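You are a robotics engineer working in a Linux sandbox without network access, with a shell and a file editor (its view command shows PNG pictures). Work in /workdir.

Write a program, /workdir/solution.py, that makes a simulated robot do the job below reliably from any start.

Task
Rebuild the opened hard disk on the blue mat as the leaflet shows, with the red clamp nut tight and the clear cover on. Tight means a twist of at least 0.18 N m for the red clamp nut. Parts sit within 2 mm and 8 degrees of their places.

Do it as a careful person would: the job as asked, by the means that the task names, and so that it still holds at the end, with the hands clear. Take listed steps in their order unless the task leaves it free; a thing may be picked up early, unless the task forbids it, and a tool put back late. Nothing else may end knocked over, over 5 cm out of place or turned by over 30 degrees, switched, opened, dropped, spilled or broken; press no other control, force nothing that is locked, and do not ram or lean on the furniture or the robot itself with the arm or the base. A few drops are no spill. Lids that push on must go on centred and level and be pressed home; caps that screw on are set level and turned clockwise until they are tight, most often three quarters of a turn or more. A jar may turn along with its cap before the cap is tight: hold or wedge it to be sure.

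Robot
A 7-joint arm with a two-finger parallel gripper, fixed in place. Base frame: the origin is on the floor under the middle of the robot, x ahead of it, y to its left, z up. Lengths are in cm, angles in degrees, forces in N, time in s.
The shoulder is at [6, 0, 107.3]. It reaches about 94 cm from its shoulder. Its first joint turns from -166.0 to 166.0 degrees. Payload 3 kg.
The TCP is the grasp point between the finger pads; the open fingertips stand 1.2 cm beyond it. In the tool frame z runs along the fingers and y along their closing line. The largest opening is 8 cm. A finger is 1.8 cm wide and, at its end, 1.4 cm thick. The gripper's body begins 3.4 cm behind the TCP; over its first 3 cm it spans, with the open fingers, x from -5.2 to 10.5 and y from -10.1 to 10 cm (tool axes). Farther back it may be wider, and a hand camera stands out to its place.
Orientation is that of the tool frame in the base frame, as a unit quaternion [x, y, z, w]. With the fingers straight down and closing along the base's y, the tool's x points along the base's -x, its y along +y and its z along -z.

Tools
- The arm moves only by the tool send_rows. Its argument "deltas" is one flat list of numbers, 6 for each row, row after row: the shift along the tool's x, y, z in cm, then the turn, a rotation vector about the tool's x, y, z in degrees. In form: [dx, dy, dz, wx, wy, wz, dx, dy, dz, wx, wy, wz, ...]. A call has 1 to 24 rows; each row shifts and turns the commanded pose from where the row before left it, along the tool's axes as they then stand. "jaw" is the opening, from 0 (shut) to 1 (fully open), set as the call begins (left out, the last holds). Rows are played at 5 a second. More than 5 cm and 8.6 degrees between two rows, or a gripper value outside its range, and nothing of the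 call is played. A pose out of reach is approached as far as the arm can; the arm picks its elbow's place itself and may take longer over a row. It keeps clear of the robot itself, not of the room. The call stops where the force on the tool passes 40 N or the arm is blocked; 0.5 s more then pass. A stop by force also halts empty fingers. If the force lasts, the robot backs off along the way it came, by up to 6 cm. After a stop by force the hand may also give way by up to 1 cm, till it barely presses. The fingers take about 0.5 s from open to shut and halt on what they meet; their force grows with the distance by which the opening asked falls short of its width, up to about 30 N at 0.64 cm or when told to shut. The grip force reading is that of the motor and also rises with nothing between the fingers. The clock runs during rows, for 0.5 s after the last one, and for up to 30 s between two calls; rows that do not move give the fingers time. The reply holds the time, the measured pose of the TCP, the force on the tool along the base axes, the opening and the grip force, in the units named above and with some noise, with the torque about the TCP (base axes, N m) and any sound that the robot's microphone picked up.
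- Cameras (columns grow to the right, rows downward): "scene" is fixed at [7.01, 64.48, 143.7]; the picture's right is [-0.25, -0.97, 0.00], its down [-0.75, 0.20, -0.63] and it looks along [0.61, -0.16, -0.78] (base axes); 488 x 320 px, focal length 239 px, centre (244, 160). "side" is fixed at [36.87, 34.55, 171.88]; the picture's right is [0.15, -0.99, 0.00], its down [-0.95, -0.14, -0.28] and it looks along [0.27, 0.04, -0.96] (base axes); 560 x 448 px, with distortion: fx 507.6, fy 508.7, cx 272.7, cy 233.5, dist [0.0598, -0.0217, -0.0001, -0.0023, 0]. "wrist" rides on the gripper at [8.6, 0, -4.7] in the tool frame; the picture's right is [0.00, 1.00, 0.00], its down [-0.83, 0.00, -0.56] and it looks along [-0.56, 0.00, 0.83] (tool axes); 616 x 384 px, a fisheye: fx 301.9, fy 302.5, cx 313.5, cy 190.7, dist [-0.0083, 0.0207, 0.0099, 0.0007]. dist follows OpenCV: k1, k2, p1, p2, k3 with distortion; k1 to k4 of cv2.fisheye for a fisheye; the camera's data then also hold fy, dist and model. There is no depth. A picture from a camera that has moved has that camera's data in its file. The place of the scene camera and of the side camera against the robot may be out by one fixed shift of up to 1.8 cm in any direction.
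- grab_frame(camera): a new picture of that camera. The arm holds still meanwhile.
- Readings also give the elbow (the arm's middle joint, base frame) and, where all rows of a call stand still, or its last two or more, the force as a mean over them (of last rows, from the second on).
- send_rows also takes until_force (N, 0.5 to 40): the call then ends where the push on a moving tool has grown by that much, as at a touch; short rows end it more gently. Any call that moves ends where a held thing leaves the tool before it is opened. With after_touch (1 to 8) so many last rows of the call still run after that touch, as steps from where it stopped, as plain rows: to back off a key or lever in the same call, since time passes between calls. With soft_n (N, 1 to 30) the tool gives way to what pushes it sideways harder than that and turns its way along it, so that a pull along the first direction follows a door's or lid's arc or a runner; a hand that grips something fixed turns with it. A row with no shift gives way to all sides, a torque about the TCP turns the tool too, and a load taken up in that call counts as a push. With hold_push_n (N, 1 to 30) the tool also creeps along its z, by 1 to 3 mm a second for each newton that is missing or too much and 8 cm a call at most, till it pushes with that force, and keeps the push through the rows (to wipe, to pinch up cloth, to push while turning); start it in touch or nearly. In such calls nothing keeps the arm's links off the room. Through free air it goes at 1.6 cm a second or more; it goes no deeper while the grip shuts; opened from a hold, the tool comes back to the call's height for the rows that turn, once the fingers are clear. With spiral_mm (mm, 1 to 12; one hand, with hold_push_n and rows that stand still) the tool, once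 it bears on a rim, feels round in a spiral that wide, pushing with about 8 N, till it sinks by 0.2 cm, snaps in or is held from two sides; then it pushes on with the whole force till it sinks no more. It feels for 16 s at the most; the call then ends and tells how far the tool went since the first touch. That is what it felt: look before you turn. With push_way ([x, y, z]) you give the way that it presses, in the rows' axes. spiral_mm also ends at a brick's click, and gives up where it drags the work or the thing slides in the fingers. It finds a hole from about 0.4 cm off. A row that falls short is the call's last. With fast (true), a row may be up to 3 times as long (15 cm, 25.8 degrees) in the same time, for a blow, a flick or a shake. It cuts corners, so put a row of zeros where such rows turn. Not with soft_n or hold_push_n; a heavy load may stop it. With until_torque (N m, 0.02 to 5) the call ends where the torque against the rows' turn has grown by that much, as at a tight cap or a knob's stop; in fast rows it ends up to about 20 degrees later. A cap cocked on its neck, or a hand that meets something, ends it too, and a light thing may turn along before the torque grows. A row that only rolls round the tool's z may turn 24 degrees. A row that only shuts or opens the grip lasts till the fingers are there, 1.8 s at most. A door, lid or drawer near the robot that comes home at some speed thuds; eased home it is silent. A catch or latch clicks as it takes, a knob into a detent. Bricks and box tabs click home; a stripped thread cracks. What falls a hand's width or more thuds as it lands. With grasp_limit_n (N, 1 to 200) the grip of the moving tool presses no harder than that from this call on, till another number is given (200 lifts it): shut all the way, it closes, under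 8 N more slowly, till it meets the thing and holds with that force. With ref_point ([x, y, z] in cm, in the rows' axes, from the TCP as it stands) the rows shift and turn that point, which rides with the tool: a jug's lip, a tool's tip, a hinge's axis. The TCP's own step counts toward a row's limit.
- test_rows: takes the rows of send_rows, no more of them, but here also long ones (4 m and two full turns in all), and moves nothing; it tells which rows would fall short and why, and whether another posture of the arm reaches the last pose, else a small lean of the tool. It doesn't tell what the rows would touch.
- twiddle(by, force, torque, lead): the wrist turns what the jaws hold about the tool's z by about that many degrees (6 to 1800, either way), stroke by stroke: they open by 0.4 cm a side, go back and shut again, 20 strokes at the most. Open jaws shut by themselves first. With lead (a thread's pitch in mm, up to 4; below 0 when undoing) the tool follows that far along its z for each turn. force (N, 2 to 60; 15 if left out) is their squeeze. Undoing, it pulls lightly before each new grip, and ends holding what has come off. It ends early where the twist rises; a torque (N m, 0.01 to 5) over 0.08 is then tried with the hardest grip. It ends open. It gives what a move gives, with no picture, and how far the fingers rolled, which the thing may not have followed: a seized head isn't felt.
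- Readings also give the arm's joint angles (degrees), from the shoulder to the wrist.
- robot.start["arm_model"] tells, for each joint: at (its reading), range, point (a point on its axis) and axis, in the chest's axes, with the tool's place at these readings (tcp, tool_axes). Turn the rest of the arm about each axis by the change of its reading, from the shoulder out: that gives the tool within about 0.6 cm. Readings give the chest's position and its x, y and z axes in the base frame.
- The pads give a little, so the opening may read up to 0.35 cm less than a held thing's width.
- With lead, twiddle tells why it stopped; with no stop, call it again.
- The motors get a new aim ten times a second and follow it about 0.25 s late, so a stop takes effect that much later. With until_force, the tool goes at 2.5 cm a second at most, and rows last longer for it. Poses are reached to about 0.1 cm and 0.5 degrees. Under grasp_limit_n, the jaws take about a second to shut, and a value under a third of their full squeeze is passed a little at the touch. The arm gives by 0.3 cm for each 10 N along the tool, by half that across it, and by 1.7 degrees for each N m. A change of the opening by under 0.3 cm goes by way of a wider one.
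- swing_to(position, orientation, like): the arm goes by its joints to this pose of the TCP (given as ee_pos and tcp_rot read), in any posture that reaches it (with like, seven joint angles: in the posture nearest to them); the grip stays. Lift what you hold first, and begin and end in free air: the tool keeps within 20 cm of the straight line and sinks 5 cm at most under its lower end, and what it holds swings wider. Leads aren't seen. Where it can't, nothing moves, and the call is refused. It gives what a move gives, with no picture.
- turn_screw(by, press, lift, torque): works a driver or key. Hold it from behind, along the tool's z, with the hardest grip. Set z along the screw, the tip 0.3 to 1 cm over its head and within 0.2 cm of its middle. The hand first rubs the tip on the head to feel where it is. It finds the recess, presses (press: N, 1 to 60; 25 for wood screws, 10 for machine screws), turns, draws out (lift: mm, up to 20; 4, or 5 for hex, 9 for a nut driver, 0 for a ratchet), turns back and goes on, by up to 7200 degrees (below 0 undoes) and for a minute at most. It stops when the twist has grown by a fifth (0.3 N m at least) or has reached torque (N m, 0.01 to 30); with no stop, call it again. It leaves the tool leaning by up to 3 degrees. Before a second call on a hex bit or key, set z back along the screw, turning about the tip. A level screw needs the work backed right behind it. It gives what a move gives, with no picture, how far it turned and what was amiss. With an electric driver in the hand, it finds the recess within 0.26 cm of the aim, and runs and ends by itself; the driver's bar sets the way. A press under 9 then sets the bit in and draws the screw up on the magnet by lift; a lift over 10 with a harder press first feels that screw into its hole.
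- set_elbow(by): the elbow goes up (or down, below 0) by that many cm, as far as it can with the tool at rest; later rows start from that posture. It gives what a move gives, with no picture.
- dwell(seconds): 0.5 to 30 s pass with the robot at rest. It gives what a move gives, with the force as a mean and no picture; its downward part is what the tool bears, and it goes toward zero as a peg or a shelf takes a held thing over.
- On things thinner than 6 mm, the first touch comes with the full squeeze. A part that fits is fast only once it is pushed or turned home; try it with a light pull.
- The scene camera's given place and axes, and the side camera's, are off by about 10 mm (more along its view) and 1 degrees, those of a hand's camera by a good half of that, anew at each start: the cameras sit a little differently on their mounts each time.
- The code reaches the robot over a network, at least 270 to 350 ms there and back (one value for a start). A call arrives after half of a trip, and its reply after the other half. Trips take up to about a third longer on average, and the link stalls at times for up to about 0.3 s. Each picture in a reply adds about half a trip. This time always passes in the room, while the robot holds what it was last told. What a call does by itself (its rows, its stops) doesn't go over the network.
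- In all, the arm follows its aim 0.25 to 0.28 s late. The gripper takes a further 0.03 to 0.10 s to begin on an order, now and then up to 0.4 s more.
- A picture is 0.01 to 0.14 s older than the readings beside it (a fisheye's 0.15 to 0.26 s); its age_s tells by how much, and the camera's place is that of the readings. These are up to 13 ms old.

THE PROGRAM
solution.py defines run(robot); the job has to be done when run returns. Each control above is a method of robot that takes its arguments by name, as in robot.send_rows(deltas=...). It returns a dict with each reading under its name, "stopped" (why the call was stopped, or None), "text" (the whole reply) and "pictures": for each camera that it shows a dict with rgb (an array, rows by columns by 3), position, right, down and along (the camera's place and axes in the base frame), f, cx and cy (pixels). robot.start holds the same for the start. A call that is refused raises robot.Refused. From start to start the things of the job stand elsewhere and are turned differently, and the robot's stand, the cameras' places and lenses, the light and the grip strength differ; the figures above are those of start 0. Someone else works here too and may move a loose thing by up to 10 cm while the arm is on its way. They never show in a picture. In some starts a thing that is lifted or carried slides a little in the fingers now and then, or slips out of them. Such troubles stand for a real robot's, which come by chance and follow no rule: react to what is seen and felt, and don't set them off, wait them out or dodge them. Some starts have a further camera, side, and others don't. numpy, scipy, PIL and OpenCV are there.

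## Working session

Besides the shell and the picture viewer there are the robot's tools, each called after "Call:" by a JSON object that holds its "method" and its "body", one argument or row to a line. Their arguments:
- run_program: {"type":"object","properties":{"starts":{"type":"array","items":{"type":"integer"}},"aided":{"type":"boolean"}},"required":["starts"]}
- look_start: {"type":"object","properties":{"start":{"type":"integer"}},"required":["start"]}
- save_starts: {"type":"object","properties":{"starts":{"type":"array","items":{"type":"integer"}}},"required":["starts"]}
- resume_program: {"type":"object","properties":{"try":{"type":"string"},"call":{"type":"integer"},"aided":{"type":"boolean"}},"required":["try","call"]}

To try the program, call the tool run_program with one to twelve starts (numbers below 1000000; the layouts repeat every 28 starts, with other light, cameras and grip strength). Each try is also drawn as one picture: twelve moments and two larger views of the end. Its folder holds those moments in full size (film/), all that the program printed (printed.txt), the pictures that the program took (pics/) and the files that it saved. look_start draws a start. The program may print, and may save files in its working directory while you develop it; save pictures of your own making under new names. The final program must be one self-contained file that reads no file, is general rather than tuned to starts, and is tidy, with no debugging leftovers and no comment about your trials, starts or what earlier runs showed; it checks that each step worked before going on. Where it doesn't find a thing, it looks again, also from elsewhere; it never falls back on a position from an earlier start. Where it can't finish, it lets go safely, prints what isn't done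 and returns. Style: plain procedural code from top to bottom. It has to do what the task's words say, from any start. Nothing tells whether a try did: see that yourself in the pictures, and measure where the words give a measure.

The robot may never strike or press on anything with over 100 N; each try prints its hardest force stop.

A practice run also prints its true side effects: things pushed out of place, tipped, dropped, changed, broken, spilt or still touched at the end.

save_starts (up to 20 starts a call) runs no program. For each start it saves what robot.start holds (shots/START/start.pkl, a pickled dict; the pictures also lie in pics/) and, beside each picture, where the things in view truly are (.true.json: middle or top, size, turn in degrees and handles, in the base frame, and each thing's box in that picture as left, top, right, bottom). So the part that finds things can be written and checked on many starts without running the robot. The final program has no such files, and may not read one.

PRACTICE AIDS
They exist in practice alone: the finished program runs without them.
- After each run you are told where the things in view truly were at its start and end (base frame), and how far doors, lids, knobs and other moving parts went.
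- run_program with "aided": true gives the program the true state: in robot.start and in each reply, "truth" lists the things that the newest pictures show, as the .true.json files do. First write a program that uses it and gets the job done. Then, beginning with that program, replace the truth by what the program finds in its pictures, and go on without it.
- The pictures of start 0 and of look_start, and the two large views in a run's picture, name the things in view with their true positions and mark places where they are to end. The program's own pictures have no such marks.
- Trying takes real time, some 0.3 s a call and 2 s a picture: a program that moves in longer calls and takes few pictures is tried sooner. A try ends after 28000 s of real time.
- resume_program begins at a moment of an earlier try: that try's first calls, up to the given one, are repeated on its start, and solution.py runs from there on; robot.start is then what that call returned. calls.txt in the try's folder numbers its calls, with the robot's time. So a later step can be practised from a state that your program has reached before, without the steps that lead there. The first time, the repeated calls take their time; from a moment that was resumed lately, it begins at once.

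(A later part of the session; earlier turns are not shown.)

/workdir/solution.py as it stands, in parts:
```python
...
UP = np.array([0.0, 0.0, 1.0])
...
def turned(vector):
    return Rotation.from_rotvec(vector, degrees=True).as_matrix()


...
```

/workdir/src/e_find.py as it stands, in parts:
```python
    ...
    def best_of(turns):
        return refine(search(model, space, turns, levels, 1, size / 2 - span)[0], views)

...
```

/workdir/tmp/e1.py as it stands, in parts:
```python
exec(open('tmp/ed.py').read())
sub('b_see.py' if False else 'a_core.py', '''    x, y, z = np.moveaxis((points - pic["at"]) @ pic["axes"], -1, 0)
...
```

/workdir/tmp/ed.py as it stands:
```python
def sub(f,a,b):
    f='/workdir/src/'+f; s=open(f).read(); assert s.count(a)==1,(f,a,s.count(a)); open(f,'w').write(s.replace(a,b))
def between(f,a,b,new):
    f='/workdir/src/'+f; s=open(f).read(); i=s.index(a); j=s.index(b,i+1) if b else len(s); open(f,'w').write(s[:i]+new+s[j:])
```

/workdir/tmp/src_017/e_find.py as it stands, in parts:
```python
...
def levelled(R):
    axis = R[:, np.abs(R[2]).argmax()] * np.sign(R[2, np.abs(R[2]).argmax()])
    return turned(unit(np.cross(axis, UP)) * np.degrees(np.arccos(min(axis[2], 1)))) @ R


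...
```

```bash
cd /workdir && cat src/e_find.py src/f_plan.py
```

```text
# ---------- The room that things take ----------

def middle_of(thing):
    return thing["p"] + thing["R"][:, 2] * thing["model"]["height"] / 2


def outline_of(thing):
    return thing["p"] + thing["model"]["hull"] @ thing["R"].T


def over_drive(points, extent):
    return (np.abs((points - STATE["drive"]["p"]) @ STATE["drive"]["R"][:, :2]) < extent).all(1)


def is_in_drive(thing):
    return over_drive(outline_of(thing), (7.5, 5.3)).any()


def surroundings(thing):
    return [STATE["drive"]] + STATE["fitted"] + [other for other in STATE["loose"] if other is not thing]


def board_distance(points):
    cells = np.clip(np.round((on_mat(points)[:, :2] + (40, 28)) / 0.2).astype(int), 0, (400, 280))
    return STATE["boards"][cells[:, 1], cells[:, 0]]


def clearance(beside, over):
    """One measure for the room beside and over a lump; room over it counts for more."""
    outside = np.hypot(np.maximum(beside, 0), 2.5 * np.maximum(over, 0))
    return np.where(outside > 0, outside, np.maximum(beside, 2.5 * over))


def gaps(points, things):
    """The clearance of each point from the mat, the boards and these things; below 0 inside them."""
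    height = points[:, 2] - STATE["mat"]["p"][2]
    gap = np.minimum(2.5 * height, clearance(board_distance(points), height - 0.6))
    for thing in things:
        model, local = thing["model"], (points - thing["p"]) @ thing["R"]
        near = (np.linalg.norm(local[:, :2], axis=1) < model["radius"] + 0.5) & (local[:, 2] < model["height"] + 0.5)
        if near.any():
            x, y, z = np.moveaxis(local[near, None] - model["lumps"][:, :3], -1, 0)
            length, width, half_height, radius, yaw = model["lumps"][:, 3:].T
            cos, sin = np.cos(np.radians(yaw)), np.sin(np.radians(yaw))
            u, v = np.abs(x * cos + y * sin) - length + radius, np.abs(y * cos - x * sin) - width + radius
            beside = np.hypot(np.maximum(u, 0), np.maximum(v, 0)) + np.minimum(np.maximum(u, v), 0) - radius
            over = (z if thing["R"][2, 2] > 0.7 else np.abs(z)) - half_height
            gap[near] = np.minimum(gap[near], clearance(beside, over).min(1))
    return gap


# ---------- Finding the parts ----------

def posed(thing, R):
    """The thing turned about its middle."""
    return dict(thing, p=middle_of(thing) - R[:, 2] * thing["model"]["height"] / 2, R=R)


def refine(guess, views):
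    """Fit a part near its guessed pose; it is taken to lie level unless the pictures show it leaning."""
    model = guess["model"]
    spin = 4 if model["period"] else 0.001
    free = fit(model, guess["p"], guess["R"], views, [0.3, 0.3, 0.3, 6, 6, spin], (6, 4, 2.5, 1.5, 1.5))
    flat = posed(free, levelled(free["R"]))
    flat = fit(model, flat["p"], flat["R"], views, [0.3, 0.3, 0.3, 0.001, 0.001, spin], (4, 2.5, 1.5))
    slight = tilt_of(flat["R"] @ free["R"].T) < min(4, 10 / model["radius"])
    if not slight and flat["support"] < free["support"] - 0.06:
        return free
    return dict(flat, p=flat["p"] + np.clip(-on_mat(outline_of(flat))[:, 2].min(), 0, 0.2) * UP)


def measure(guess, views, thorough=False, span=1.2):
    """The best fit within span of a guess, among the poses near it and their look-alikes."""
    model, ground = guess["model"], STATE["mat"]["p"][2]
    foot = max(guess["p"][2] + lowest(model, guess["R"]) - ground, 0)
    size = 2 * (np.hypot(model["radius"], model["height"]) + span)
    top = foot + 1.2 + np.ptp(model["hull"] @ guess["R"][2]) + min(model["radius"] / 2, 1.6)
    space = evidence(views, middle_of(guess), 0, size, size, ground + np.arange(-0.4, top, 0.2), 0.12)
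    levels = ground + np.array([max(foot - 1, -0.3), foot + 1])

    def best_of(turns):
        return refine(search(model, space, turns, levels, 1, size / 2 - span)[0], views)

    spins = np.arange(-3, 4) * min(6, 18 / model["radius"]) if model["period"] else [0]
    slopes = leans(np.array([10, 20]) * min(1, 3.5 / model["radius"]), 8)
    turns = [slope @ turned(a * UP) @ guess["R"] for a in spins for slope in slopes]
    things = [best_of(turns)] + [best_of([R @ twin for R in turns]) for twin in model["twins"]]
    if thorough and max(map(quality, things)) < 0.6:
        things.append(best_of([turned(a * UP) @ levelled(guess["R"]) for a in spins]))
        best = max(things, key=merit)
        things += [refine(posed(dict(best, p=best["p"] + lift * UP), slope @ levelled(best["R"])), views)
                   for slope in leans([13 * min(1, 3.5 / model["radius"])], 6) for lift in (0, 0.5, -0.5)]
    return max(things, key=merit)


def is_sure(thing, margin=1.0):
    """Whether a fit is good, and neither hangs in the air beside the mat nor is sunk in the drive or a board."""
    middle, outline = middle_of(thing), outline_of(thing)
    heights = on_mat(outline)[:, 2]
    afloat = heights.min() > 0.4 and (np.abs(on_mat(middle)[:2]) > np.array(STATE["mat"]["size"]) / 2).any()
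    sunken = gaps(outline + 0.15 * UP, [STATE["drive"]]).min() < -0.4
    if tilt_of(thing["R"]) > 45 and heights.min() < 0.25:
        sunken |= not board_distance(outline[heights < 0.25]).any()
    return quality(thing) > margin * thing["model"]["doubt"] and not afloat and not sunken


def is_new(thing, known):
    """Whether a thing lies beside or over every known one of its kind."""
    return all(np.linalg.norm((middle_of(thing) - middle_of(other))[:2]) > 0.5 * thing["model"]["radius"]
               or middle_of(thing)[2] - middle_of(other)[2] > 0.3 for other in known if other["model"] is thing["model"])


def admit(model, things, known, margin):
    """Add the best sure things to the known ones and tell whether all of this kind are known now."""
    for thing in sorted(things, key=merit, reverse=True):
        if sum(other["model"] is model for other in known) < model["count"] and is_sure(thing, margin) and is_new(thing, known):
            known.append(thing)
    return sum(other["model"] is model for other in known) >= model["count"]


def orientations(model):
    """The turns to search in, the likeliest first: upright, then leaning or upside down, then on a side."""
    yaws = [turned(yaw * UP) for yaw in np.arange(0, model["period"] or 1, min(12, 35 / model["radius"]))]
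    fallen = [yaw @ rest for yaw in yaws for rest in model["rests"]]
    return filter(None, [yaws, [R for R in fallen if abs(R[2, 2]) > 0.6], [R for R in fallen if abs(R[2, 2]) <= 0.6]])


def spot_parts(views, near=None):
    """Renew the list of loose parts: confirm the known ones and search for the others, all over the mat, round
    near, and where the mat was bare at first and no longer is."""
    mat = STATE["mat"]
    regions = [(mat["p"], mat["yaw"], 72, 46)] + [(near, mat["yaw"], 26, 26)] * (near is not None)
    spaces = [evidence(views, *region, mat["p"][2] + np.arange(-0.3, 4.7, 0.3), 0.2) for region in regions]
    bare = spaces[0]["channels"][BLUE, 2].copy()
    covered = STATE.setdefault("bare at first", bare) - bare > 110
    if covered.any():
        spaces.append(dict(spaces[0], mask=cv2.dilate(covered.astype(np.uint8), np.ones((5, 5)))))
    known = STATE["fitted"] + [thing for thing in (refine(old, views) for old in STATE["loose"]) if is_sure(thing)]
    for model in PARTS:
        things = []
        for turns in orientations(model):
            if admit(model, things, known, 1.4):
                break
            for space in spaces:
                guesses = search(model, space, turns, mat["p"][2] + np.array([-0.1, 3.7]), model["count"] + 4)
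                least = max(0.1, 0.6 * guesses[model["count"] - 1]["score"])
                things += [measure(guess, views) for guess in guesses if guess["score"] > least]
        admit(model, things, known, 1.0)
    STATE["loose"] = known[len(STATE["fitted"]):]


# ---------- Planning grips ----------

PITCHES = (0, 5, -5, 10, -10, 15, -15, 20, -20, 25, -25, 32, 38, 44)  # of the tool about its closing line
GAPS_LEFT = (0.0, 0.15, 0.3, 0.45)  # how far over its place a part may be let go where the fingers have no room
GRAZE = 100  # the cost of a pose in which the fingers may brush something


def strain(p, R, finger_points, things):
    """The cost of a tool pose: infinite if it is out of reach or the hand has no room, else how awkward it is."""
    if not reachable(p, R, 71.6):
        return np.inf
    body = p + BODY @ R.T - 0.3 * UP
    local = on_mat(body)
    among_pegs = (local[:, 2] < 2.4) & (board_distance(body) < 1) & ~over_drive(body, (10.5, 8))
    if leaflet_gap(body) < 0 or among_pegs.any():
        return np.inf
    room = gaps(np.vstack([body, p + finger_points @ R.T]), things)
    if room[:len(body)].min() < 0.04 or room.min() < -0.4:
        return np.inf
    overhang = np.abs(local[local[:, 2] < 8, 0]).max(initial=0) - STATE["mat"]["size"][0] / 2 - 3
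    stretch = np.linalg.norm(wrist_offset(p, R)) - 70.3
    yaw, lean = yaw_and_lean(p, R)
    roll, twist = abs(yaw - bearing(p - SHOULDER) - 45), np.linalg.norm(lean) - lean @ unit((p - SHOULDER)[:2])
    repeats = sum(np.exp(-np.linalg.norm(p - p1) / 2 - (1 - abs(R[:, 1] @ R1[:, 1])) * 12) for p1, R1 in STATE["failed"])
    comfort = max(overhang, 0) / 2 + 8 * max(stretch, 0) + roll / 300 + max(roll - 135, 0) / 15 + twist / 40 + 3 * repeats
    return comfort + 3 * max(1 - room.min() / 0.3, 0) + GRAZE * (room.min() < 0.04)


def alike(thing):
    """The poses that the part's symmetry makes the same as this one."""
    return [dict(thing, R=thing["R"] @ turned(a * UP)) for a in np.arange(0, 360, thing["model"]["period"] or 3.75)]


def tool_for(thing, grip):
    return thing["p"] + thing["R"] @ grip["p"], thing["R"] @ grip["R"]


def best_way(poses, grip, things, gaps_left=(0.0,)):
    """The cheapest way to hold a part with this grip at one of these poses."""
    best = dict(cost=np.inf)
    for play in (0.9, 0.55):
        opening = min(grip["width"] + play, 8)
        finger_points = fingers(grip["width"], opening)
        for left in gaps_left:
            least = 6 * left + 10 * max(left - 0.45, 0) + (0.9 - play) / 2
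            for pose in poses if least + 0.3 < best["cost"] else []:
                p, R = tool_for(pose, grip)
                cost = least + strain(p + left * UP, R, finger_points, things)
                if cost < best["cost"]:
                    best = dict(cost=cost, pose=pose, left=left, opening=opening)
    return best


def grips(thing, kinds, shifts=(0.0,)):
    """The grips of these kinds whose closing line is level as the thing lies, the cheapest first."""
    down, options = -levelled(thing["R"])[2], []
    for rank, (point, axis, width, depths, give) in enumerate(kinds):
        if abs(axis @ down) < 0.1:
            sides = (1, -1) if thing["model"]["period"] == 360 or abs(down[2]) < 0.5 else (1,)
            for side, pitch, shift, (choice, depth) in product(sides, PITCHES, shifts, enumerate(depths)):
                R = np.c_[np.cross(side * axis, down), side * axis, down] @ turned([0, pitch, 0])
                cost = abs(pitch) / 6 + choice + rank / 20 + 4 * abs(shift) + (6 + give if give else 0)
                options.append(dict(cost=cost, p=point + R @ (shift, 0, depth - 1.2), R=R, width=width, give=give,
                                    shallow=depth < 0.08))
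    return sorted(options, key=lambda grip: grip["cost"])


def plan_fitting(thing, seat):
    """The cheapest plan that takes a part straight to its seat, or None."""
    things, best = surroundings(thing), dict(cost=GRAZE)
    for grip in grips(thing, thing["model"]["grips"]) if tilt_of(thing["R"]) < 45 else []:
        if grip["cost"] < best["cost"]:
            pick = best_way(alike(thing), grip, things)
            if grip["cost"] + pick["cost"] < best["cost"]:
                place = best_way(alike(seat), grip, things, GAPS_LEFT + (0.6, 0.75) * (seat["depth"] > 1.5))
                cost = grip["cost"] + pick["cost"] + place["cost"]
                if cost < best["cost"]:
                    best = dict(cost=cost, grip=grip, pick=pick, place=place)
    return best if "grip" in best else None


def free_spots(thing, count):
    """Some spots on the bare mat, with room round them and in easy reach."""
    mat = STATE["mat"]
    spots = plane(mat["p"], mat["yaw"], *mat["size"], 1.0).reshape(-1, 3)
    room = np.minimum(board_distance(spots), (np.array(mat["size"]) / 2 - np.abs(on_mat(spots)[:, :2])).min(1))
    for other in surroundings(thing)[1:]:
        room = np.minimum(room, np.linalg.norm((spots - other["p"])[:, :2], axis=1) - other["model"]["radius"])
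    reach = np.linalg.norm((spots - SHOULDER)[:, :2], axis=1)
    appeal = np.minimum(room, 9) - np.maximum(np.abs(reach - 58) - 10, 0) / 2 - np.maximum(on_mat(spots)[:, 1] - 4, 0) / 2
    appeal -= np.linalg.norm(spots - STATE["drive"]["p"], axis=1) / 30
    appeal[room < min(thing["model"]["radius"] + 0.5, 6)] = -np.inf
    chosen = []
    while len(chosen) < count and appeal.max() > -np.inf:
        chosen.append(spots[appeal.argmax()])
        appeal[np.linalg.norm(spots - chosen[-1], axis=1) < 5] = -np.inf
    return chosen


def resting_poses(model, R, spots):
    """The poses, at every yaw, from which a part held in this orientation comes to rest on one of the spots."""
    landing = model["hull"].mean(0) - 0.8 * model["radius"] * UP * (tilt_of(R @ levelled(R).T) > 5)
    return [dict(model=model, p=spot - np.r_[(R1 @ landing)[:2], lowest(model, R1)], R=R1, depth=0.0)
            for spot in spots for R1 in (turned(a * UP) @ R for a in range(0, 360, 15))]


def handlings(thing, tumble):
    """Each cost, grip and orientation for setting a part down; to tumble is to tip it toward upright on the way."""
    model, rest, options = thing["model"], levelled(thing["R"]), []
    angles = np.outer((1, -1), model["tumbles"] if rest[2, 2] < -0.5 else (70, 64)).ravel() if tumble else [0]
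    for grip in grips(thing, model["grips"] + model["spare"], (0, 0.5, -0.5)):
        for angle in [] if tumble and grip["give"] else angles:
            R = turned(angle * rest @ grip["R"][:, 1]) @ rest
            drop = lowest(model, R) + 0.4 - ((grip["p"] + BODY @ grip["R"].T) @ R[2]).min()
            if drop < 1 and R[2, 2] > rest[2, 2] + 0.3 * tumble - 0.01:
                options.append((grip["cost"] / (1 + 2 * tumble) + 6 * max(drop, 0) - abs(angle) / 4, grip, R))
    return sorted(options, key=lambda option: option[0])


def plan_moving(thing, tumble, needed=None):
    """The cheapest plan that takes a part to a free spot on the mat, clear of the needed points, or None."""
    model, things, best = thing["model"], surroundings(thing), dict(cost=GRAZE / 2 if tumble else np.inf)
    spots = free_spots(thing, 3 if needed is None and not tumble else 12)
    poses = resting_poses(model, levelled(thing["R"]), spots)
    poses = [pose for pose in poses
             if gaps(pose["p"] + model["edges"][:, 0] @ pose["R"].T + 0.3 * UP, things).min() > 0.3] or poses
    if needed is not None:
        poses = [pose for pose in poses if gaps(needed, [pose]).min() >= min(gaps(needed, []).min(), 0.5)] or poses
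    if not tumble and tilt_of(thing["R"]) > 45:
        later = [grip for _, grip, _ in handlings(thing, True)[:40]]
        poses = [pose for pose in poses if any(best_way(alike(pose), grip, things)["cost"] < 1.5 for grip in later)] or poses
    for cost, grip, R in handlings(thing, tumble):
        pick = best_way(alike(thing), grip, things) if cost + 1 < best["cost"] else None
        if pick and cost + pick["cost"] + 1 < best["cost"]:
            place = best_way(resting_poses(model, R, spots) if tumble else poses, grip, things, GAPS_LEFT + (0.7, 1.0))
            cost += pick["cost"] + place["cost"] - 6 * place.get("left", 0) * tumble
            if tumble:
                place["opening"] = min(grip["width"] + 2.5, 8)
            if cost < best["cost"]:
                best = dict(cost=cost, grip=grip, pick=pick, place=place)
    return best if "grip" in best else None


def find_obstacle(thing, cost):
    """A loose neighbour without which the part is much easier to pick up, and the room that the hand then needs."""
    loose = STATE["loose"]
    for other in sorted(loose, key=lambda other: np.linalg.norm(other["p"] - thing["p"]))[1:4]:
        STATE["loose"] = [kept for kept in loose if kept is not other]
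        freed = plan_moving(thing, False)
        STATE["loose"] = loose
        if freed and freed["cost"] < cost - GRAZE / 2 and plan_moving(other, False):
            p, R = tool_for(freed["pick"]["pose"], freed["grip"])
            return other, p + np.vstack([BODY, fingers(0, freed["pick"]["opening"])]) @ R.T
    return None, None
```

```bash
cd /workdir && cat src/g_do.py; cat src/x_debug.py src/x_drop.py
```

```text
# ---------- Carrying a part ----------

def forget(thing):
    STATE["loose"] = [other for other in STATE["loose"] if other is not thing]


def expect(old, new):
    """Note where a part that was handled should be now, until it is looked at."""
    forget(old)
    STATE["loose"].append(dict(new, handled=True))


def is_holding(grip):
    return -0.5 - grip["give"] < STATE["reply"]["finger_gap"] - grip["width"] < 0.25


def held_pose(grip):
    R = STATE["R"] @ grip["R"].T
    return STATE["p"] - R @ grip["p"], R


def imprint(model, p, R, view):
    """A model of a part's edges just as they show in the fingers, to compare with after it has been carried."""
    seen = fit(model, p, R, [view], [0.08, 0.05, 0.08, 0.5, 1.5, 0.5], (6, 3), STATE["R"])
    edges = visible_edges(model["edges"], seen["p"], seen["R"], view)
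    uv, normal, weight, offset = edge_hits(edges, seen["p"], seen["R"], view, 2.5)
    points = p + edges[:, 0] @ R.T
    side = unit(np.cross(edges[:, 1], (view["at"] - points) @ R))
    rate = ((project(view, points + 0.01 * side @ R.T) - project(view, points)) * normal).sum(1) / 0.01
    edges[:, 0] += side * (((uv - project(view, points)) * normal).sum(1) / rate)[:, None]
    return dict(model, edges=edges[(weight > 0.4) & (offset < 2)])


def slid_grip(grip, view):
    """The grip as it is now, if the picture shows that the part has slid down in the fingers."""
    p, R = held_pose(grip)
    still = fit(grip["imprint"], p, R, [view], [0.02, 0.02, 0.03, 0.3, 0.3, 0.3], (2.5, 1.5))
    slid = max((fit(grip["imprint"], p - sag * UP, R, [view], [0.02, 0.02, 0.2, 0.3, 0.3, 0.3], (5, 3, 2, 1.5))
                for sag in (0.15, 0.35, 0.55, 0.75)), key=lambda seen: seen["support"])
    log("carried", f"still {still['support']:.2f} slid {slid['support']:.2f} n {len(grip['imprint']['edges'])}", slid["p"] - p, true_grip(grip))
    if slid["support"] < still["support"] + 0.12:
        return grip
    return dict(grip, p=grip["p"] + R[2] * (p - slid["p"])[2])


def take(robot, thing, plan):
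    """Check from just over a part that it is still there, grip it and lift it; return the true grip, or None."""
    model, grip, way = thing["model"], plan["grip"], plan["pick"]
    pose = way["pose"]
    p, R = tool_for(pose, grip)
    if not travel(robot, np.r_[p[:2], max(outline_of(thing)[:, 2].max() + 2.4, p[2] + 1.5)], R, jaw=way["opening"] / 8):
        STATE["failed"].append((p, R))
        return None
    seen = fit(model, pose["p"], pose["R"], [snap(robot)], [0.1, 0.1, 0.001, 0.001, 0.001, 1], (2.5, 1.5))
    log("hover", seen, pose)
    if seen["surplus"] < 0 and quality(seen) < 0.3 * quality(thing):
        STATE["failed"].append((p, R))
        return None
    if move(robot, p + 0.25 * UP, R, step=0.5, until_force=6):
        settle(robot, p, R, 0.08)
        if grip["shallow"]:
            rise(robot, -0.25, 0.05, until_force=3)
    if np.linalg.norm(STATE["p"] - p) < 0.5:
        set_jaw(robot, 0)
        if is_holding(grip):
            view = snap_hand(robot)
            grip = dict(grip, p=grip["p"] + grip["R"] @ ((STATE["p"] - p) @ R * (1, 0, 1)))
            grip["imprint"] = imprint(model, *held_pose(grip), view)
            log("gripped", true_grip(grip))
            if rise(robot, 1.2, 0.3, until_force=12, soft_n=2) and is_holding(grip):
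                return grip
        log("missed")
        set_jaw(robot, way["opening"])
    STATE["failed"].append((p, R))
    rise(robot, 2)
    return None


def bring(robot, way, grip):
    """Carry the held part to just over its place and tell whether the tool got there."""
    p, R = tool_for(way["pose"], grip)
    load = (way["pose"]["model"]["hull"] - grip["p"]) @ grip["R"]
    if travel(robot, p + (max(way["pose"]["depth"], way["left"]) + 1.3) * UP, R, load):
        return True
    if is_holding(grip):
        STATE["failed"].append((p, R))
        rise(robot, 2)
    return False


def slide_down(robot, height):
    """Go down gently, giving way sideways, until the tool is at this height or held up; return what is left."""
    for _ in range(5):
        before = STATE["p"]
        rise(robot, height - before[2], 0.1, until_force=6, soft_n=1)
        log("lowered", STATE["p"] - before, "%.2f" % (STATE["p"][2] - height))
        touched = "force" in (STATE["reply"]["stopped"] or "")
        if not touched or STATE["p"][2] < height + 0.2 or np.linalg.norm(STATE["p"] - before) < 0.03:
            break
    return STATE["p"][2] - height


def lower(robot, p, R, grip, depth):
    """Lower the held part onto its pin or into its pocket, trying a little to each side if it stands on the rim."""
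    if move(robot, p + (depth + 0.3) * UP, R, step=0.3, until_force=8):
        settle(robot, p + (depth + 0.3) * UP, R, 0.05)
    for x, y in ((0.15, 0), (-0.15, 0), (0, 0.15), (0, -0.15), (0.3, 0), (-0.3, 0), (0, 0)):
        if not is_holding(grip) or slide_down(robot, p[2]) < max(depth - 0.7, 0.2) or not depth:
            return True
        rise(robot, 0.25)
        settle(robot, np.r_[(p + R @ (x, y, 0))[:2], STATE["p"][2]], R, 0.04)
    slide_down(robot, p[2])
    return False


def put(robot, way, grip):
    """Set the held part down, press the cover home, let go and draw the hand back."""
    pose = way["pose"]
    depth = max(pose["depth"] - way["left"], 0)
    grip = slid_grip(grip, snap_hand(robot))
    p, R = tool_for(pose, grip)
    if lower(robot, p + way["left"] * UP, R, grip, depth) and pose["model"] is COVER and depth:
        rise(robot, -0.8, 0.1, until_force=11)
    set_jaw(robot, way["opening"])
    if pose["model"] is PLATTER:
        rise(robot, 0.6, 0.2, soft_n=1)
        set_jaw(robot, 8)
    away = (depth + 1.5) * UP if tilt_of(-R) < 45 else 6 * unit(0.3 * UP - R[:, 2])
    move(robot, STATE["aim"][0] + away, step=0.5, soft_n=2)


def carry(robot, thing, plan):
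    """Carry out a plan. The part goes back if its place is out of reach; if it falls, it is expected under the way."""
    log("plan", show_plan(plan))
    grip = take(robot, thing, plan)
    if grip is None:
        return
    way = plan["place"]
    if not bring(robot, way, grip) and is_holding(grip):
        way = dict(plan["pick"], pose=dict(plan["pick"]["pose"], depth=1.0))
        bring(robot, way, grip)
    if is_holding(grip):
        put(robot, way, grip)
        expect(thing, way["pose"])
    else:
        log("lost")
        back = (thing["p"] - STATE["p"])[:2]
        spot = STATE["p"][:2] + unit(back) * min(np.linalg.norm(back), 6)
        expect(thing, dict(thing, p=np.r_[spot, STATE["mat"]["p"][2] + 0.5 - lowest(thing["model"], thing["R"])]))


# ---------- One step of the leaflet ----------

def in_drive(spot, height):
    return STATE["drive"]["p"] + STATE["drive"]["R"] @ np.r_[spot, height]


def seat_for(model, spot, foot, yaw, entry):
    return dict(model=model, p=in_drive(spot, foot), R=STATE["drive"]["R"] @ turned(yaw * UP), depth=entry - foot)


def sits_at(thing, seat):
    """Whether a part is seen on its seat; the nut may be anywhere along its thread."""
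    model, shift = seat["model"], thing["p"] - seat["p"]
    turn = seat["R"].T @ thing["R"]
    return (np.linalg.norm(shift[:2]) < 0.17 and abs(shift[2]) < (0.36 if model is NUT else 0.17) and tilt_of(turn) < 4
            and (not model["period"] or abs(wrap(bearing(turn[:, 0]), model["period"])) < 6)
            and thing["support"] > (0.28 if model is COVER else 0.35) and thing["colour"] > 0.4)


def choose(model):
    """The loose part of this kind to go on with: one that was handled, else one in the drive, else the nearest."""
    def rank(thing):
        return not thing.get("handled"), not is_in_drive(thing), np.linalg.norm(thing["p"] - SHOULDER)

    return min((thing for thing in STATE["loose"] if thing["model"] is model), key=rank, default=None)


def inspect(robot, guess, seat):
    """Look closely where a part should be; return it as measured, or None, and the views."""
    model, target = guess["model"], middle_of(guess)
    distance = 17 if model is COVER else 13.5
    views = look(robot, target, 2, distance)
    if not views:
        return None, views
    if np.linalg.norm(guess["p"] - seat["p"]) < 0.1:
        thing = refine(guess, views)
        log("seated", thing, guess)
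        if sits_at(thing, seat) and thing["support"] > 0.6:
            return thing, views
    views += look(robot, target, 1, distance, earlier=views)
    thing = measure(guess, views, True)
    log("inspected", thing, guess)
    if (model is RAMP or model is FILTER) and tilt_of(thing["R"]) > 45 and thing["colour"] > 0.7:
        views += look(robot, middle_of(thing), 4, distance, 20, apart=60)
        thing = measure(thing, views, True)
        log("all round", thing, guess)
    return (thing if is_sure(thing) and is_new(thing, surroundings(guess)) else None), views


def locate(robot, guess, seat):
    """Measure a part where it is expected; if it is not there, search the mat again, each time from elsewhere."""
    near = middle_of(guess) if guess else None
    for shift in (0, 3, -3, None):
        views = []
        if guess:
            thing, views = inspect(robot, guess, seat)
            forget(guess)
            if thing:
                STATE["loose"].append(dict(thing, handled=guess.get("handled")))
                return STATE["loose"][-1]
        if shift is not None:
            close = [] if near is None else look(robot, near, 3, 18 + shift, 8, apart=50)
            spot_parts(survey(robot, shift) + close + (views if shift else []), near)
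            log("searched", len(STATE["loose"]) + len(STATE["fitted"]))
            guess = choose(seat["model"])
    return None


def set_aside(robot, guess, seat, needed=None):
    """Move a part that is in the way to a free spot; False if it cannot be gripped."""
    seat = dict(seat, model=guess["model"])
    thing = locate(robot, guess, seat)
    if thing and np.linalg.norm(thing["p"] - guess["p"]) < 3:
        plan = plan_moving(thing, False, needed)
        if not plan:
            return False
        carry(robot, thing, plan)
        locate(robot, STATE["loose"][-1], seat)
    return True


def clear_drive(robot, seat):
    """Take out what lies in the drive before its turn and tell whether the drive is clear."""
    for _ in range(6):
        strays = [thing for thing in STATE["loose"] if thing["model"] is not seat["model"] and is_in_drive(thing)]
        if not strays:
            return True
        if not set_aside(robot, strays[0], seat):
            break
    return False


def tighten(robot, nut):
    """Screw the nut down and tell whether the twist rose to the torque asked for."""
    p = np.r_[STATE["spindle"][:2], nut["p"][2] + 1.2]
    R = attitude(bearing(p - SHOULDER) + 45)
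    travel(robot, p + 2.5 * UP, R, jaw=4 / 8)
    if not move(robot, p + 0.2 * UP, R, step=0.5, until_force=6):
        rise(robot, 2)
        return False
    settle(robot, p, R, 0.05)
    for torque in (0.3, 0.3, 0.24):
        reply = note(robot.twiddle(by=900, force=25, torque=torque, lead=2))
        STATE["aim"] = STATE["p"], STATE["R"]
        log("twiddle", STATE["p"] - p)
        if "stopped:" in reply["text"]:
            break
    rise(robot, 2)
    return "rose to the torque" in reply["text"]


def fit_part(robot, seat):
    """Work on one part until it is seen on its seat, and the nut is also tight and seen to have gone down."""
    model, tight = seat["model"], False
    for _ in range(12):
        if not clear_drive(robot, seat):
            return False
        thing = locate(robot, choose(model), seat)
        if thing is None:
            return False
        if sits_at(thing, seat):
            if model is not NUT or (tight and thing["p"][2] < seat["p"][2] - 0.17):
                forget(thing)
                STATE["fitted"].append(dict(seat, p=np.r_[seat["p"][:2], thing["p"][2]]) if model is NUT else seat)
                return True
            tight = tighten(robot, thing)
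            expect(thing, seat)
            continue
        fallen = tilt_of(thing["R"]) > 45
        plan = plan_fitting(thing, seat) or (fallen and plan_moving(thing, True)) or plan_moving(thing, False)
        cost = plan["cost"] if plan else np.inf
        obstacle, needed = find_obstacle(thing, cost) if cost > GRAZE else (None, None)
        log("no plan" if cost > GRAZE else "has plan")
        if obstacle:
            set_aside(robot, obstacle, seat, needed)
        elif plan:
            carry(robot, thing, plan)
        else:
            break
    return False


# ---------- The job ----------

def find_workplace(robot):
    """Find the mat, the drive and the parts; tell whether the drive was found."""
    pictures = list(robot.start["pictures"].values())
    for turn in (30, -60, 90, None):
        STATE["mat"] = find_mat([picture(raw) for raw in pictures], BENCH_HEIGHT)
        if STATE["mat"]:
            break
        if turn is None:
            return False
        move(robot, np.r_[STATE["p"][:2], BENCH_HEIGHT + 35])
        move(robot, SHOULDER + turned(turn * UP) @ (STATE["p"] - SHOULDER), turned(turn * UP) @ STATE["R"], still=2)
        pictures += [robot.grab_frame(camera=camera)["pictures"][camera] for camera in ("scene", "wrist")]
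    for shift in (0, 3, -3):
        STATE["drive"], views = calibrate(robot, survey(robot, shift))
        if STATE["drive"]:
            height = STATE["drive"]["p"][2]
            STATE["spindle"] = in_drive(HUB, SPINDLE_TOP)
            STATE["mat"] = find_mat(views[:6], height) or dict(STATE["mat"], p=np.r_[STATE["mat"]["p"][:2], height])
            STATE["boards"] = find_boards(views)
            spot_parts(views)
            log("found", len(STATE["loose"]))
            return True
    return False


def let_go(robot):
    """Set down whatever is still in the fingers and lift the hand clear."""
    STATE["aim"] = STATE["p"], STATE["R"]
    if STATE["reply"]["finger_gap"] > 0.5 and STATE["reply"]["grip_force"] > 8:
        rise(robot, STATE["mat"]["p"][2] - STATE["p"][2], until_force=4)
        set_jaw(robot, min(STATE["reply"]["finger_gap"] + 1, 8))
    rise(robot, 10, 2)


def run(robot):
    STATE.clear()
    STATE.update({"bias": np.zeros(3), "camera error": np.zeros(6), "gain": np.ones(3, np.float32),
                  "loose": [], "fitted": [], "failed": []})
    note(robot.start)
    STATE["aim"] = STATE["p"], STATE["R"]
    try:
        if find_workplace(robot):
            for step in STEPS:
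                STATE["step"] = step[0]["name"]
                if not fit_part(robot, seat_for(*step)):
                    break
        else:
            print("The drive on the blue mat was not found.")
    except Exception as error:
        print("The work was broken off:", repr(error))
    let_go(robot)
    left = [model["name"] for model, *_ in STEPS[len(STATE["fitted"]):]]
    print("Not fitted: " + ", ".join(left) if left else "All parts are fitted, the nut is tight and the cover is on.")

import pickle, time
DEBUG = dict(log=[], t0=time.time(), lines=[], robot=None, last={})
TRUTH = {"orange ramp": "orange head ramp", "silver yoke": "silver magnet yoke", "blue yoke": "blue magnet yoke", "white filter": "white air filter", "clear cover": "clear service cover"}
def plain(x):
    if isinstance(x, dict): return {k: (v["name"] if k == "model" and isinstance(v, dict) else plain(v)) for k, v in x.items() if k not in ("views", "view", "reference", "imprint")}
    if isinstance(x, (list, tuple)): return [plain(v) for v in x]
    return x
def fmt(a, n=2): return "[" + " ".join(f"{x:.{n}f}" for x in np.ravel(a)) + "]"
def true_grip(grip):
    DEBUG["log"].append(dict(tag="grip", items=[plain(grip)], step=STATE.get("step"), model=grip["imprint"]["name"]))
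    model = grip["imprint"]; p, R = held_pose(grip); c = p + R @ [-0.88 * (model["name"] == "head stack"), 0, model["height"] / 2]
    ts = [t for t in DEBUG["last"].get("truth") or [] if t["name"] == TRUTH.get(model["name"], model["name"])]
    if not ts: return ""
    t = min(ts, key=lambda t: np.linalg.norm(np.array(t["centre"]) - c))
    return "TRUE " + fmt((np.array(t["centre"]) - c) @ STATE["R"]) + f" tilt {t['tilt'] - tilt_of(R):.0f}"
def show_plan(pl):
    DEBUG["log"].append(dict(tag="planned", items=[plain(pl)], step=STATE.get("step")))
    g = pl['grip']; p, R = tool_for(pl['pick']['pose'], g); p2, R2 = tool_for(pl['place']['pose'], g)
    return '%s %s %.1f(%.1f %.1f %.1f) w%.1f L%.2f lean %d/%d tilt %d' % (pl['place']['pose']['model']['name'][:5], 'fit' if pl['place']['pose']['depth'] else 'MOVE', pl['cost'], g['cost'], pl['pick']['cost'], pl['place']['cost'], g['width'], pl['place']['left'], tilt_of(-R), tilt_of(-R2), tilt_of(pl['place']['pose']['R']))
def log(tag, *items):
    r = STATE["reply"]; text = ""
    if len(items) == 2 and isinstance(items[0], dict):
        a, b = items
        text = f"q {a['support']:.2f}*{a['colour']:.2f} "
        ts = [t for t in DEBUG["last"].get("truth") or [] if t["name"] == TRUTH.get(a["model"]["name"], a["model"]["name"])]
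        if ts:
            c = middle_of(a) - 0.88 * a["R"][:, 0] * (a["model"] is HEAD); t = min(ts, key=lambda t: np.linalg.norm(t["centre"] - c))
            if np.linalg.norm(t["centre"] - c) > 0.25 or abs(t["tilt"] - tilt_of(a["R"])) > 3 or t["tilt"] > 3: text += f"TRUE {fmt(t['centre'] - c, 1)} z {t['centre'][2]} tilt {t['tilt']}/{tilt_of(a['R']):.0f} "
        text += "d " + fmt((a["p"] - b["p"]) @ STATE["drive"]["R"]) + " r " + fmt(Rotation.from_matrix(b["R"].T @ a["R"]).as_rotvec(degrees=True), 0)
    elif items: text = " ".join(fmt(i) if isinstance(i, np.ndarray) else str(plain(i)) for i in items)
    extra = [l for l in r["text"].split("\n") if l.split(":")[0] not in ("clock", "ee_pos", "tcp_rot", "force", "mean force", "ft_torque", "finger_gap", "grip_force", "joint angles", "elbow", "chest position", "chest axes", "joints allow a turn about the tool's z of", "truth") and not l.startswith("stopped in")]
    line = f"{r['clock']:.0f} #{DEBUG.get('calls')} p{sum('raw' in e for e in DEBUG['log'])-1} {str(STATE.get('step'))[:8]}: {tag} {text}" + (f" gap {r['finger_gap']} F {fmt(r.get('mean force') or r['force'], 1)} " if tag in ("gripped", "missed", "lowered", "lost", "carried") else " ") + " ".join(x[:160] for x in extra)
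    DEBUG["lines"].append(line); DEBUG["log"].append(dict(tag=tag, items=plain(items), step=STATE.get("step"), loose=plain(STATE["loose"]) if tag in ("found", "searched", "plan", "no plan") else None, fitted=plain(STATE["fitted"]) if tag in ("plan", "no plan", "searched") else None))
    open("log.txt", "a").write(line + "\n")
_snap = snap
def snap(robot):
    view = _snap(robot); r = DEBUG["last"]; raw = dict(r["pictures"]["wrist"]); raw["rgb"] = cv2.imencode(".png", raw["rgb"])[1]
    DEBUG["log"].append(dict(raw=raw, truth=r.get("truth"), last={k: v for k, v in STATE["reply"].items() if k not in ("pictures", "truth")}, step=STATE.get("step")))
    return view
class Spy:
    def __init__(self, robot): self.robot = robot; self.start = robot.start; self.Refused = robot.Refused; DEBUG["calls"] = 0
    def __getattr__(self, name):
        def call(**k):
            r = getattr(self.robot, name)(**k); DEBUG["last"] = r; DEBUG["calls"] += 1
            sound = [l for l in r.get("text", "").split("\n") if l.startswith("sound") or "heard" in l]
            if (r.get("stopped") and name != "twiddle") or sound: open("log.txt", "a").write(f"   #{DEBUG['calls']} {name} {str(r['stopped']).split(';')[0][:120].replace('the force on the tool changed by as much as was asked', 'FORCE')} at {r['ee_pos']} F {r['force']} gap {r['finger_gap']} {sound or ''}\n")
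            return r
        return call
_run = run
def run(robot):
    try: _run(Spy(robot))
    finally:
        pickle.dump(dict(log=DEBUG["log"], state=plain({k: v for k, v in STATE.items() if k != "reply"})), open("data.pkl", "wb"))
        print("real", round(time.time() - DEBUG["t0"]), "clock", STATE["reply"]["clock"])

import os
NUMBER = int(os.getcwd().split("start")[-1].split("/")[0]) if "start" in os.getcwd() else os.getpid()
RNG = np.random.default_rng(NUMBER)
DROPS = {0: [0, 1, 6, 7, 10, 11], 1: [0, 2, 5, 8, 9, 10], 2: [3, 4, 7, 8, 10, 11], 3: [0, 4, 6, 7, 8, 9]}[NUMBER % 4]
_bring = bring
class Dropper:
    def __init__(s, robot, width): s.robot = robot; s.Refused = robot.Refused; s.width = width; s.done = False
    def __getattr__(s, name): return getattr(s.robot, name)
    def send_rows(s, deltas, **k):
        D = np.reshape(deltas, (-1, 6)); n = len(D) - 2
        if s.done or n < 3: return s.robot.send_rows(deltas=deltas, **k)
        s.done = True; i = int(RNG.integers(1, n))
        s.robot.send_rows(deltas=D[:i].ravel().tolist())
        s.robot.send_rows(deltas=D[i:i + 3].ravel().tolist(), jaw=min(s.width + 1.0, 8) / 8)
        r = s.robot.send_rows(deltas=[0.0] * 18, jaw=0); s.where = f"row {i}/{n}"
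        return dict(r, stopped="the held thing left the tool")
def bring(robot, way, grip):
    n = len(STATE["fitted"])
    if n in DROPS and way["pose"]["depth"] and way["pose"]["model"] is STEPS[n][0]:
        DROPS.remove(n); d = Dropper(robot, grip["width"]); ok = _bring(d, way, grip); log("DROPPED", getattr(d, "where", "not"))
        return ok
    return _bring(robot, way, grip)
```

```bash
cd /workdir && python3 - <<'E'
exec(open('tmp/ed.py').read())
sub('e_find.py','''things.append(best_of([turned(a * UP) @ levelled(guess["R"]) for a in spins]))''','''things.append(best_of([turned((a + b) * UP) @ levelled(guess["R"]) for a in spins for b in (0, 28, -28)]))''')
E
./final.sh; awk 'length>130' solution.py | wc -l; grep -n "log(" solution.py | grep -v "np.log" ; grep -n "true_grip\|show_plan\|DEBUG\|open(" solution.py; python3 -m pyflakes solution.py 2>&1 | head; cp solution.py tmp/final_039.py
```

```text
1561 solution.py
ff79bb4728934a0e9dc513c2ef9b0c4c  solution.py
0
python3.13: No module named pyflakes
```

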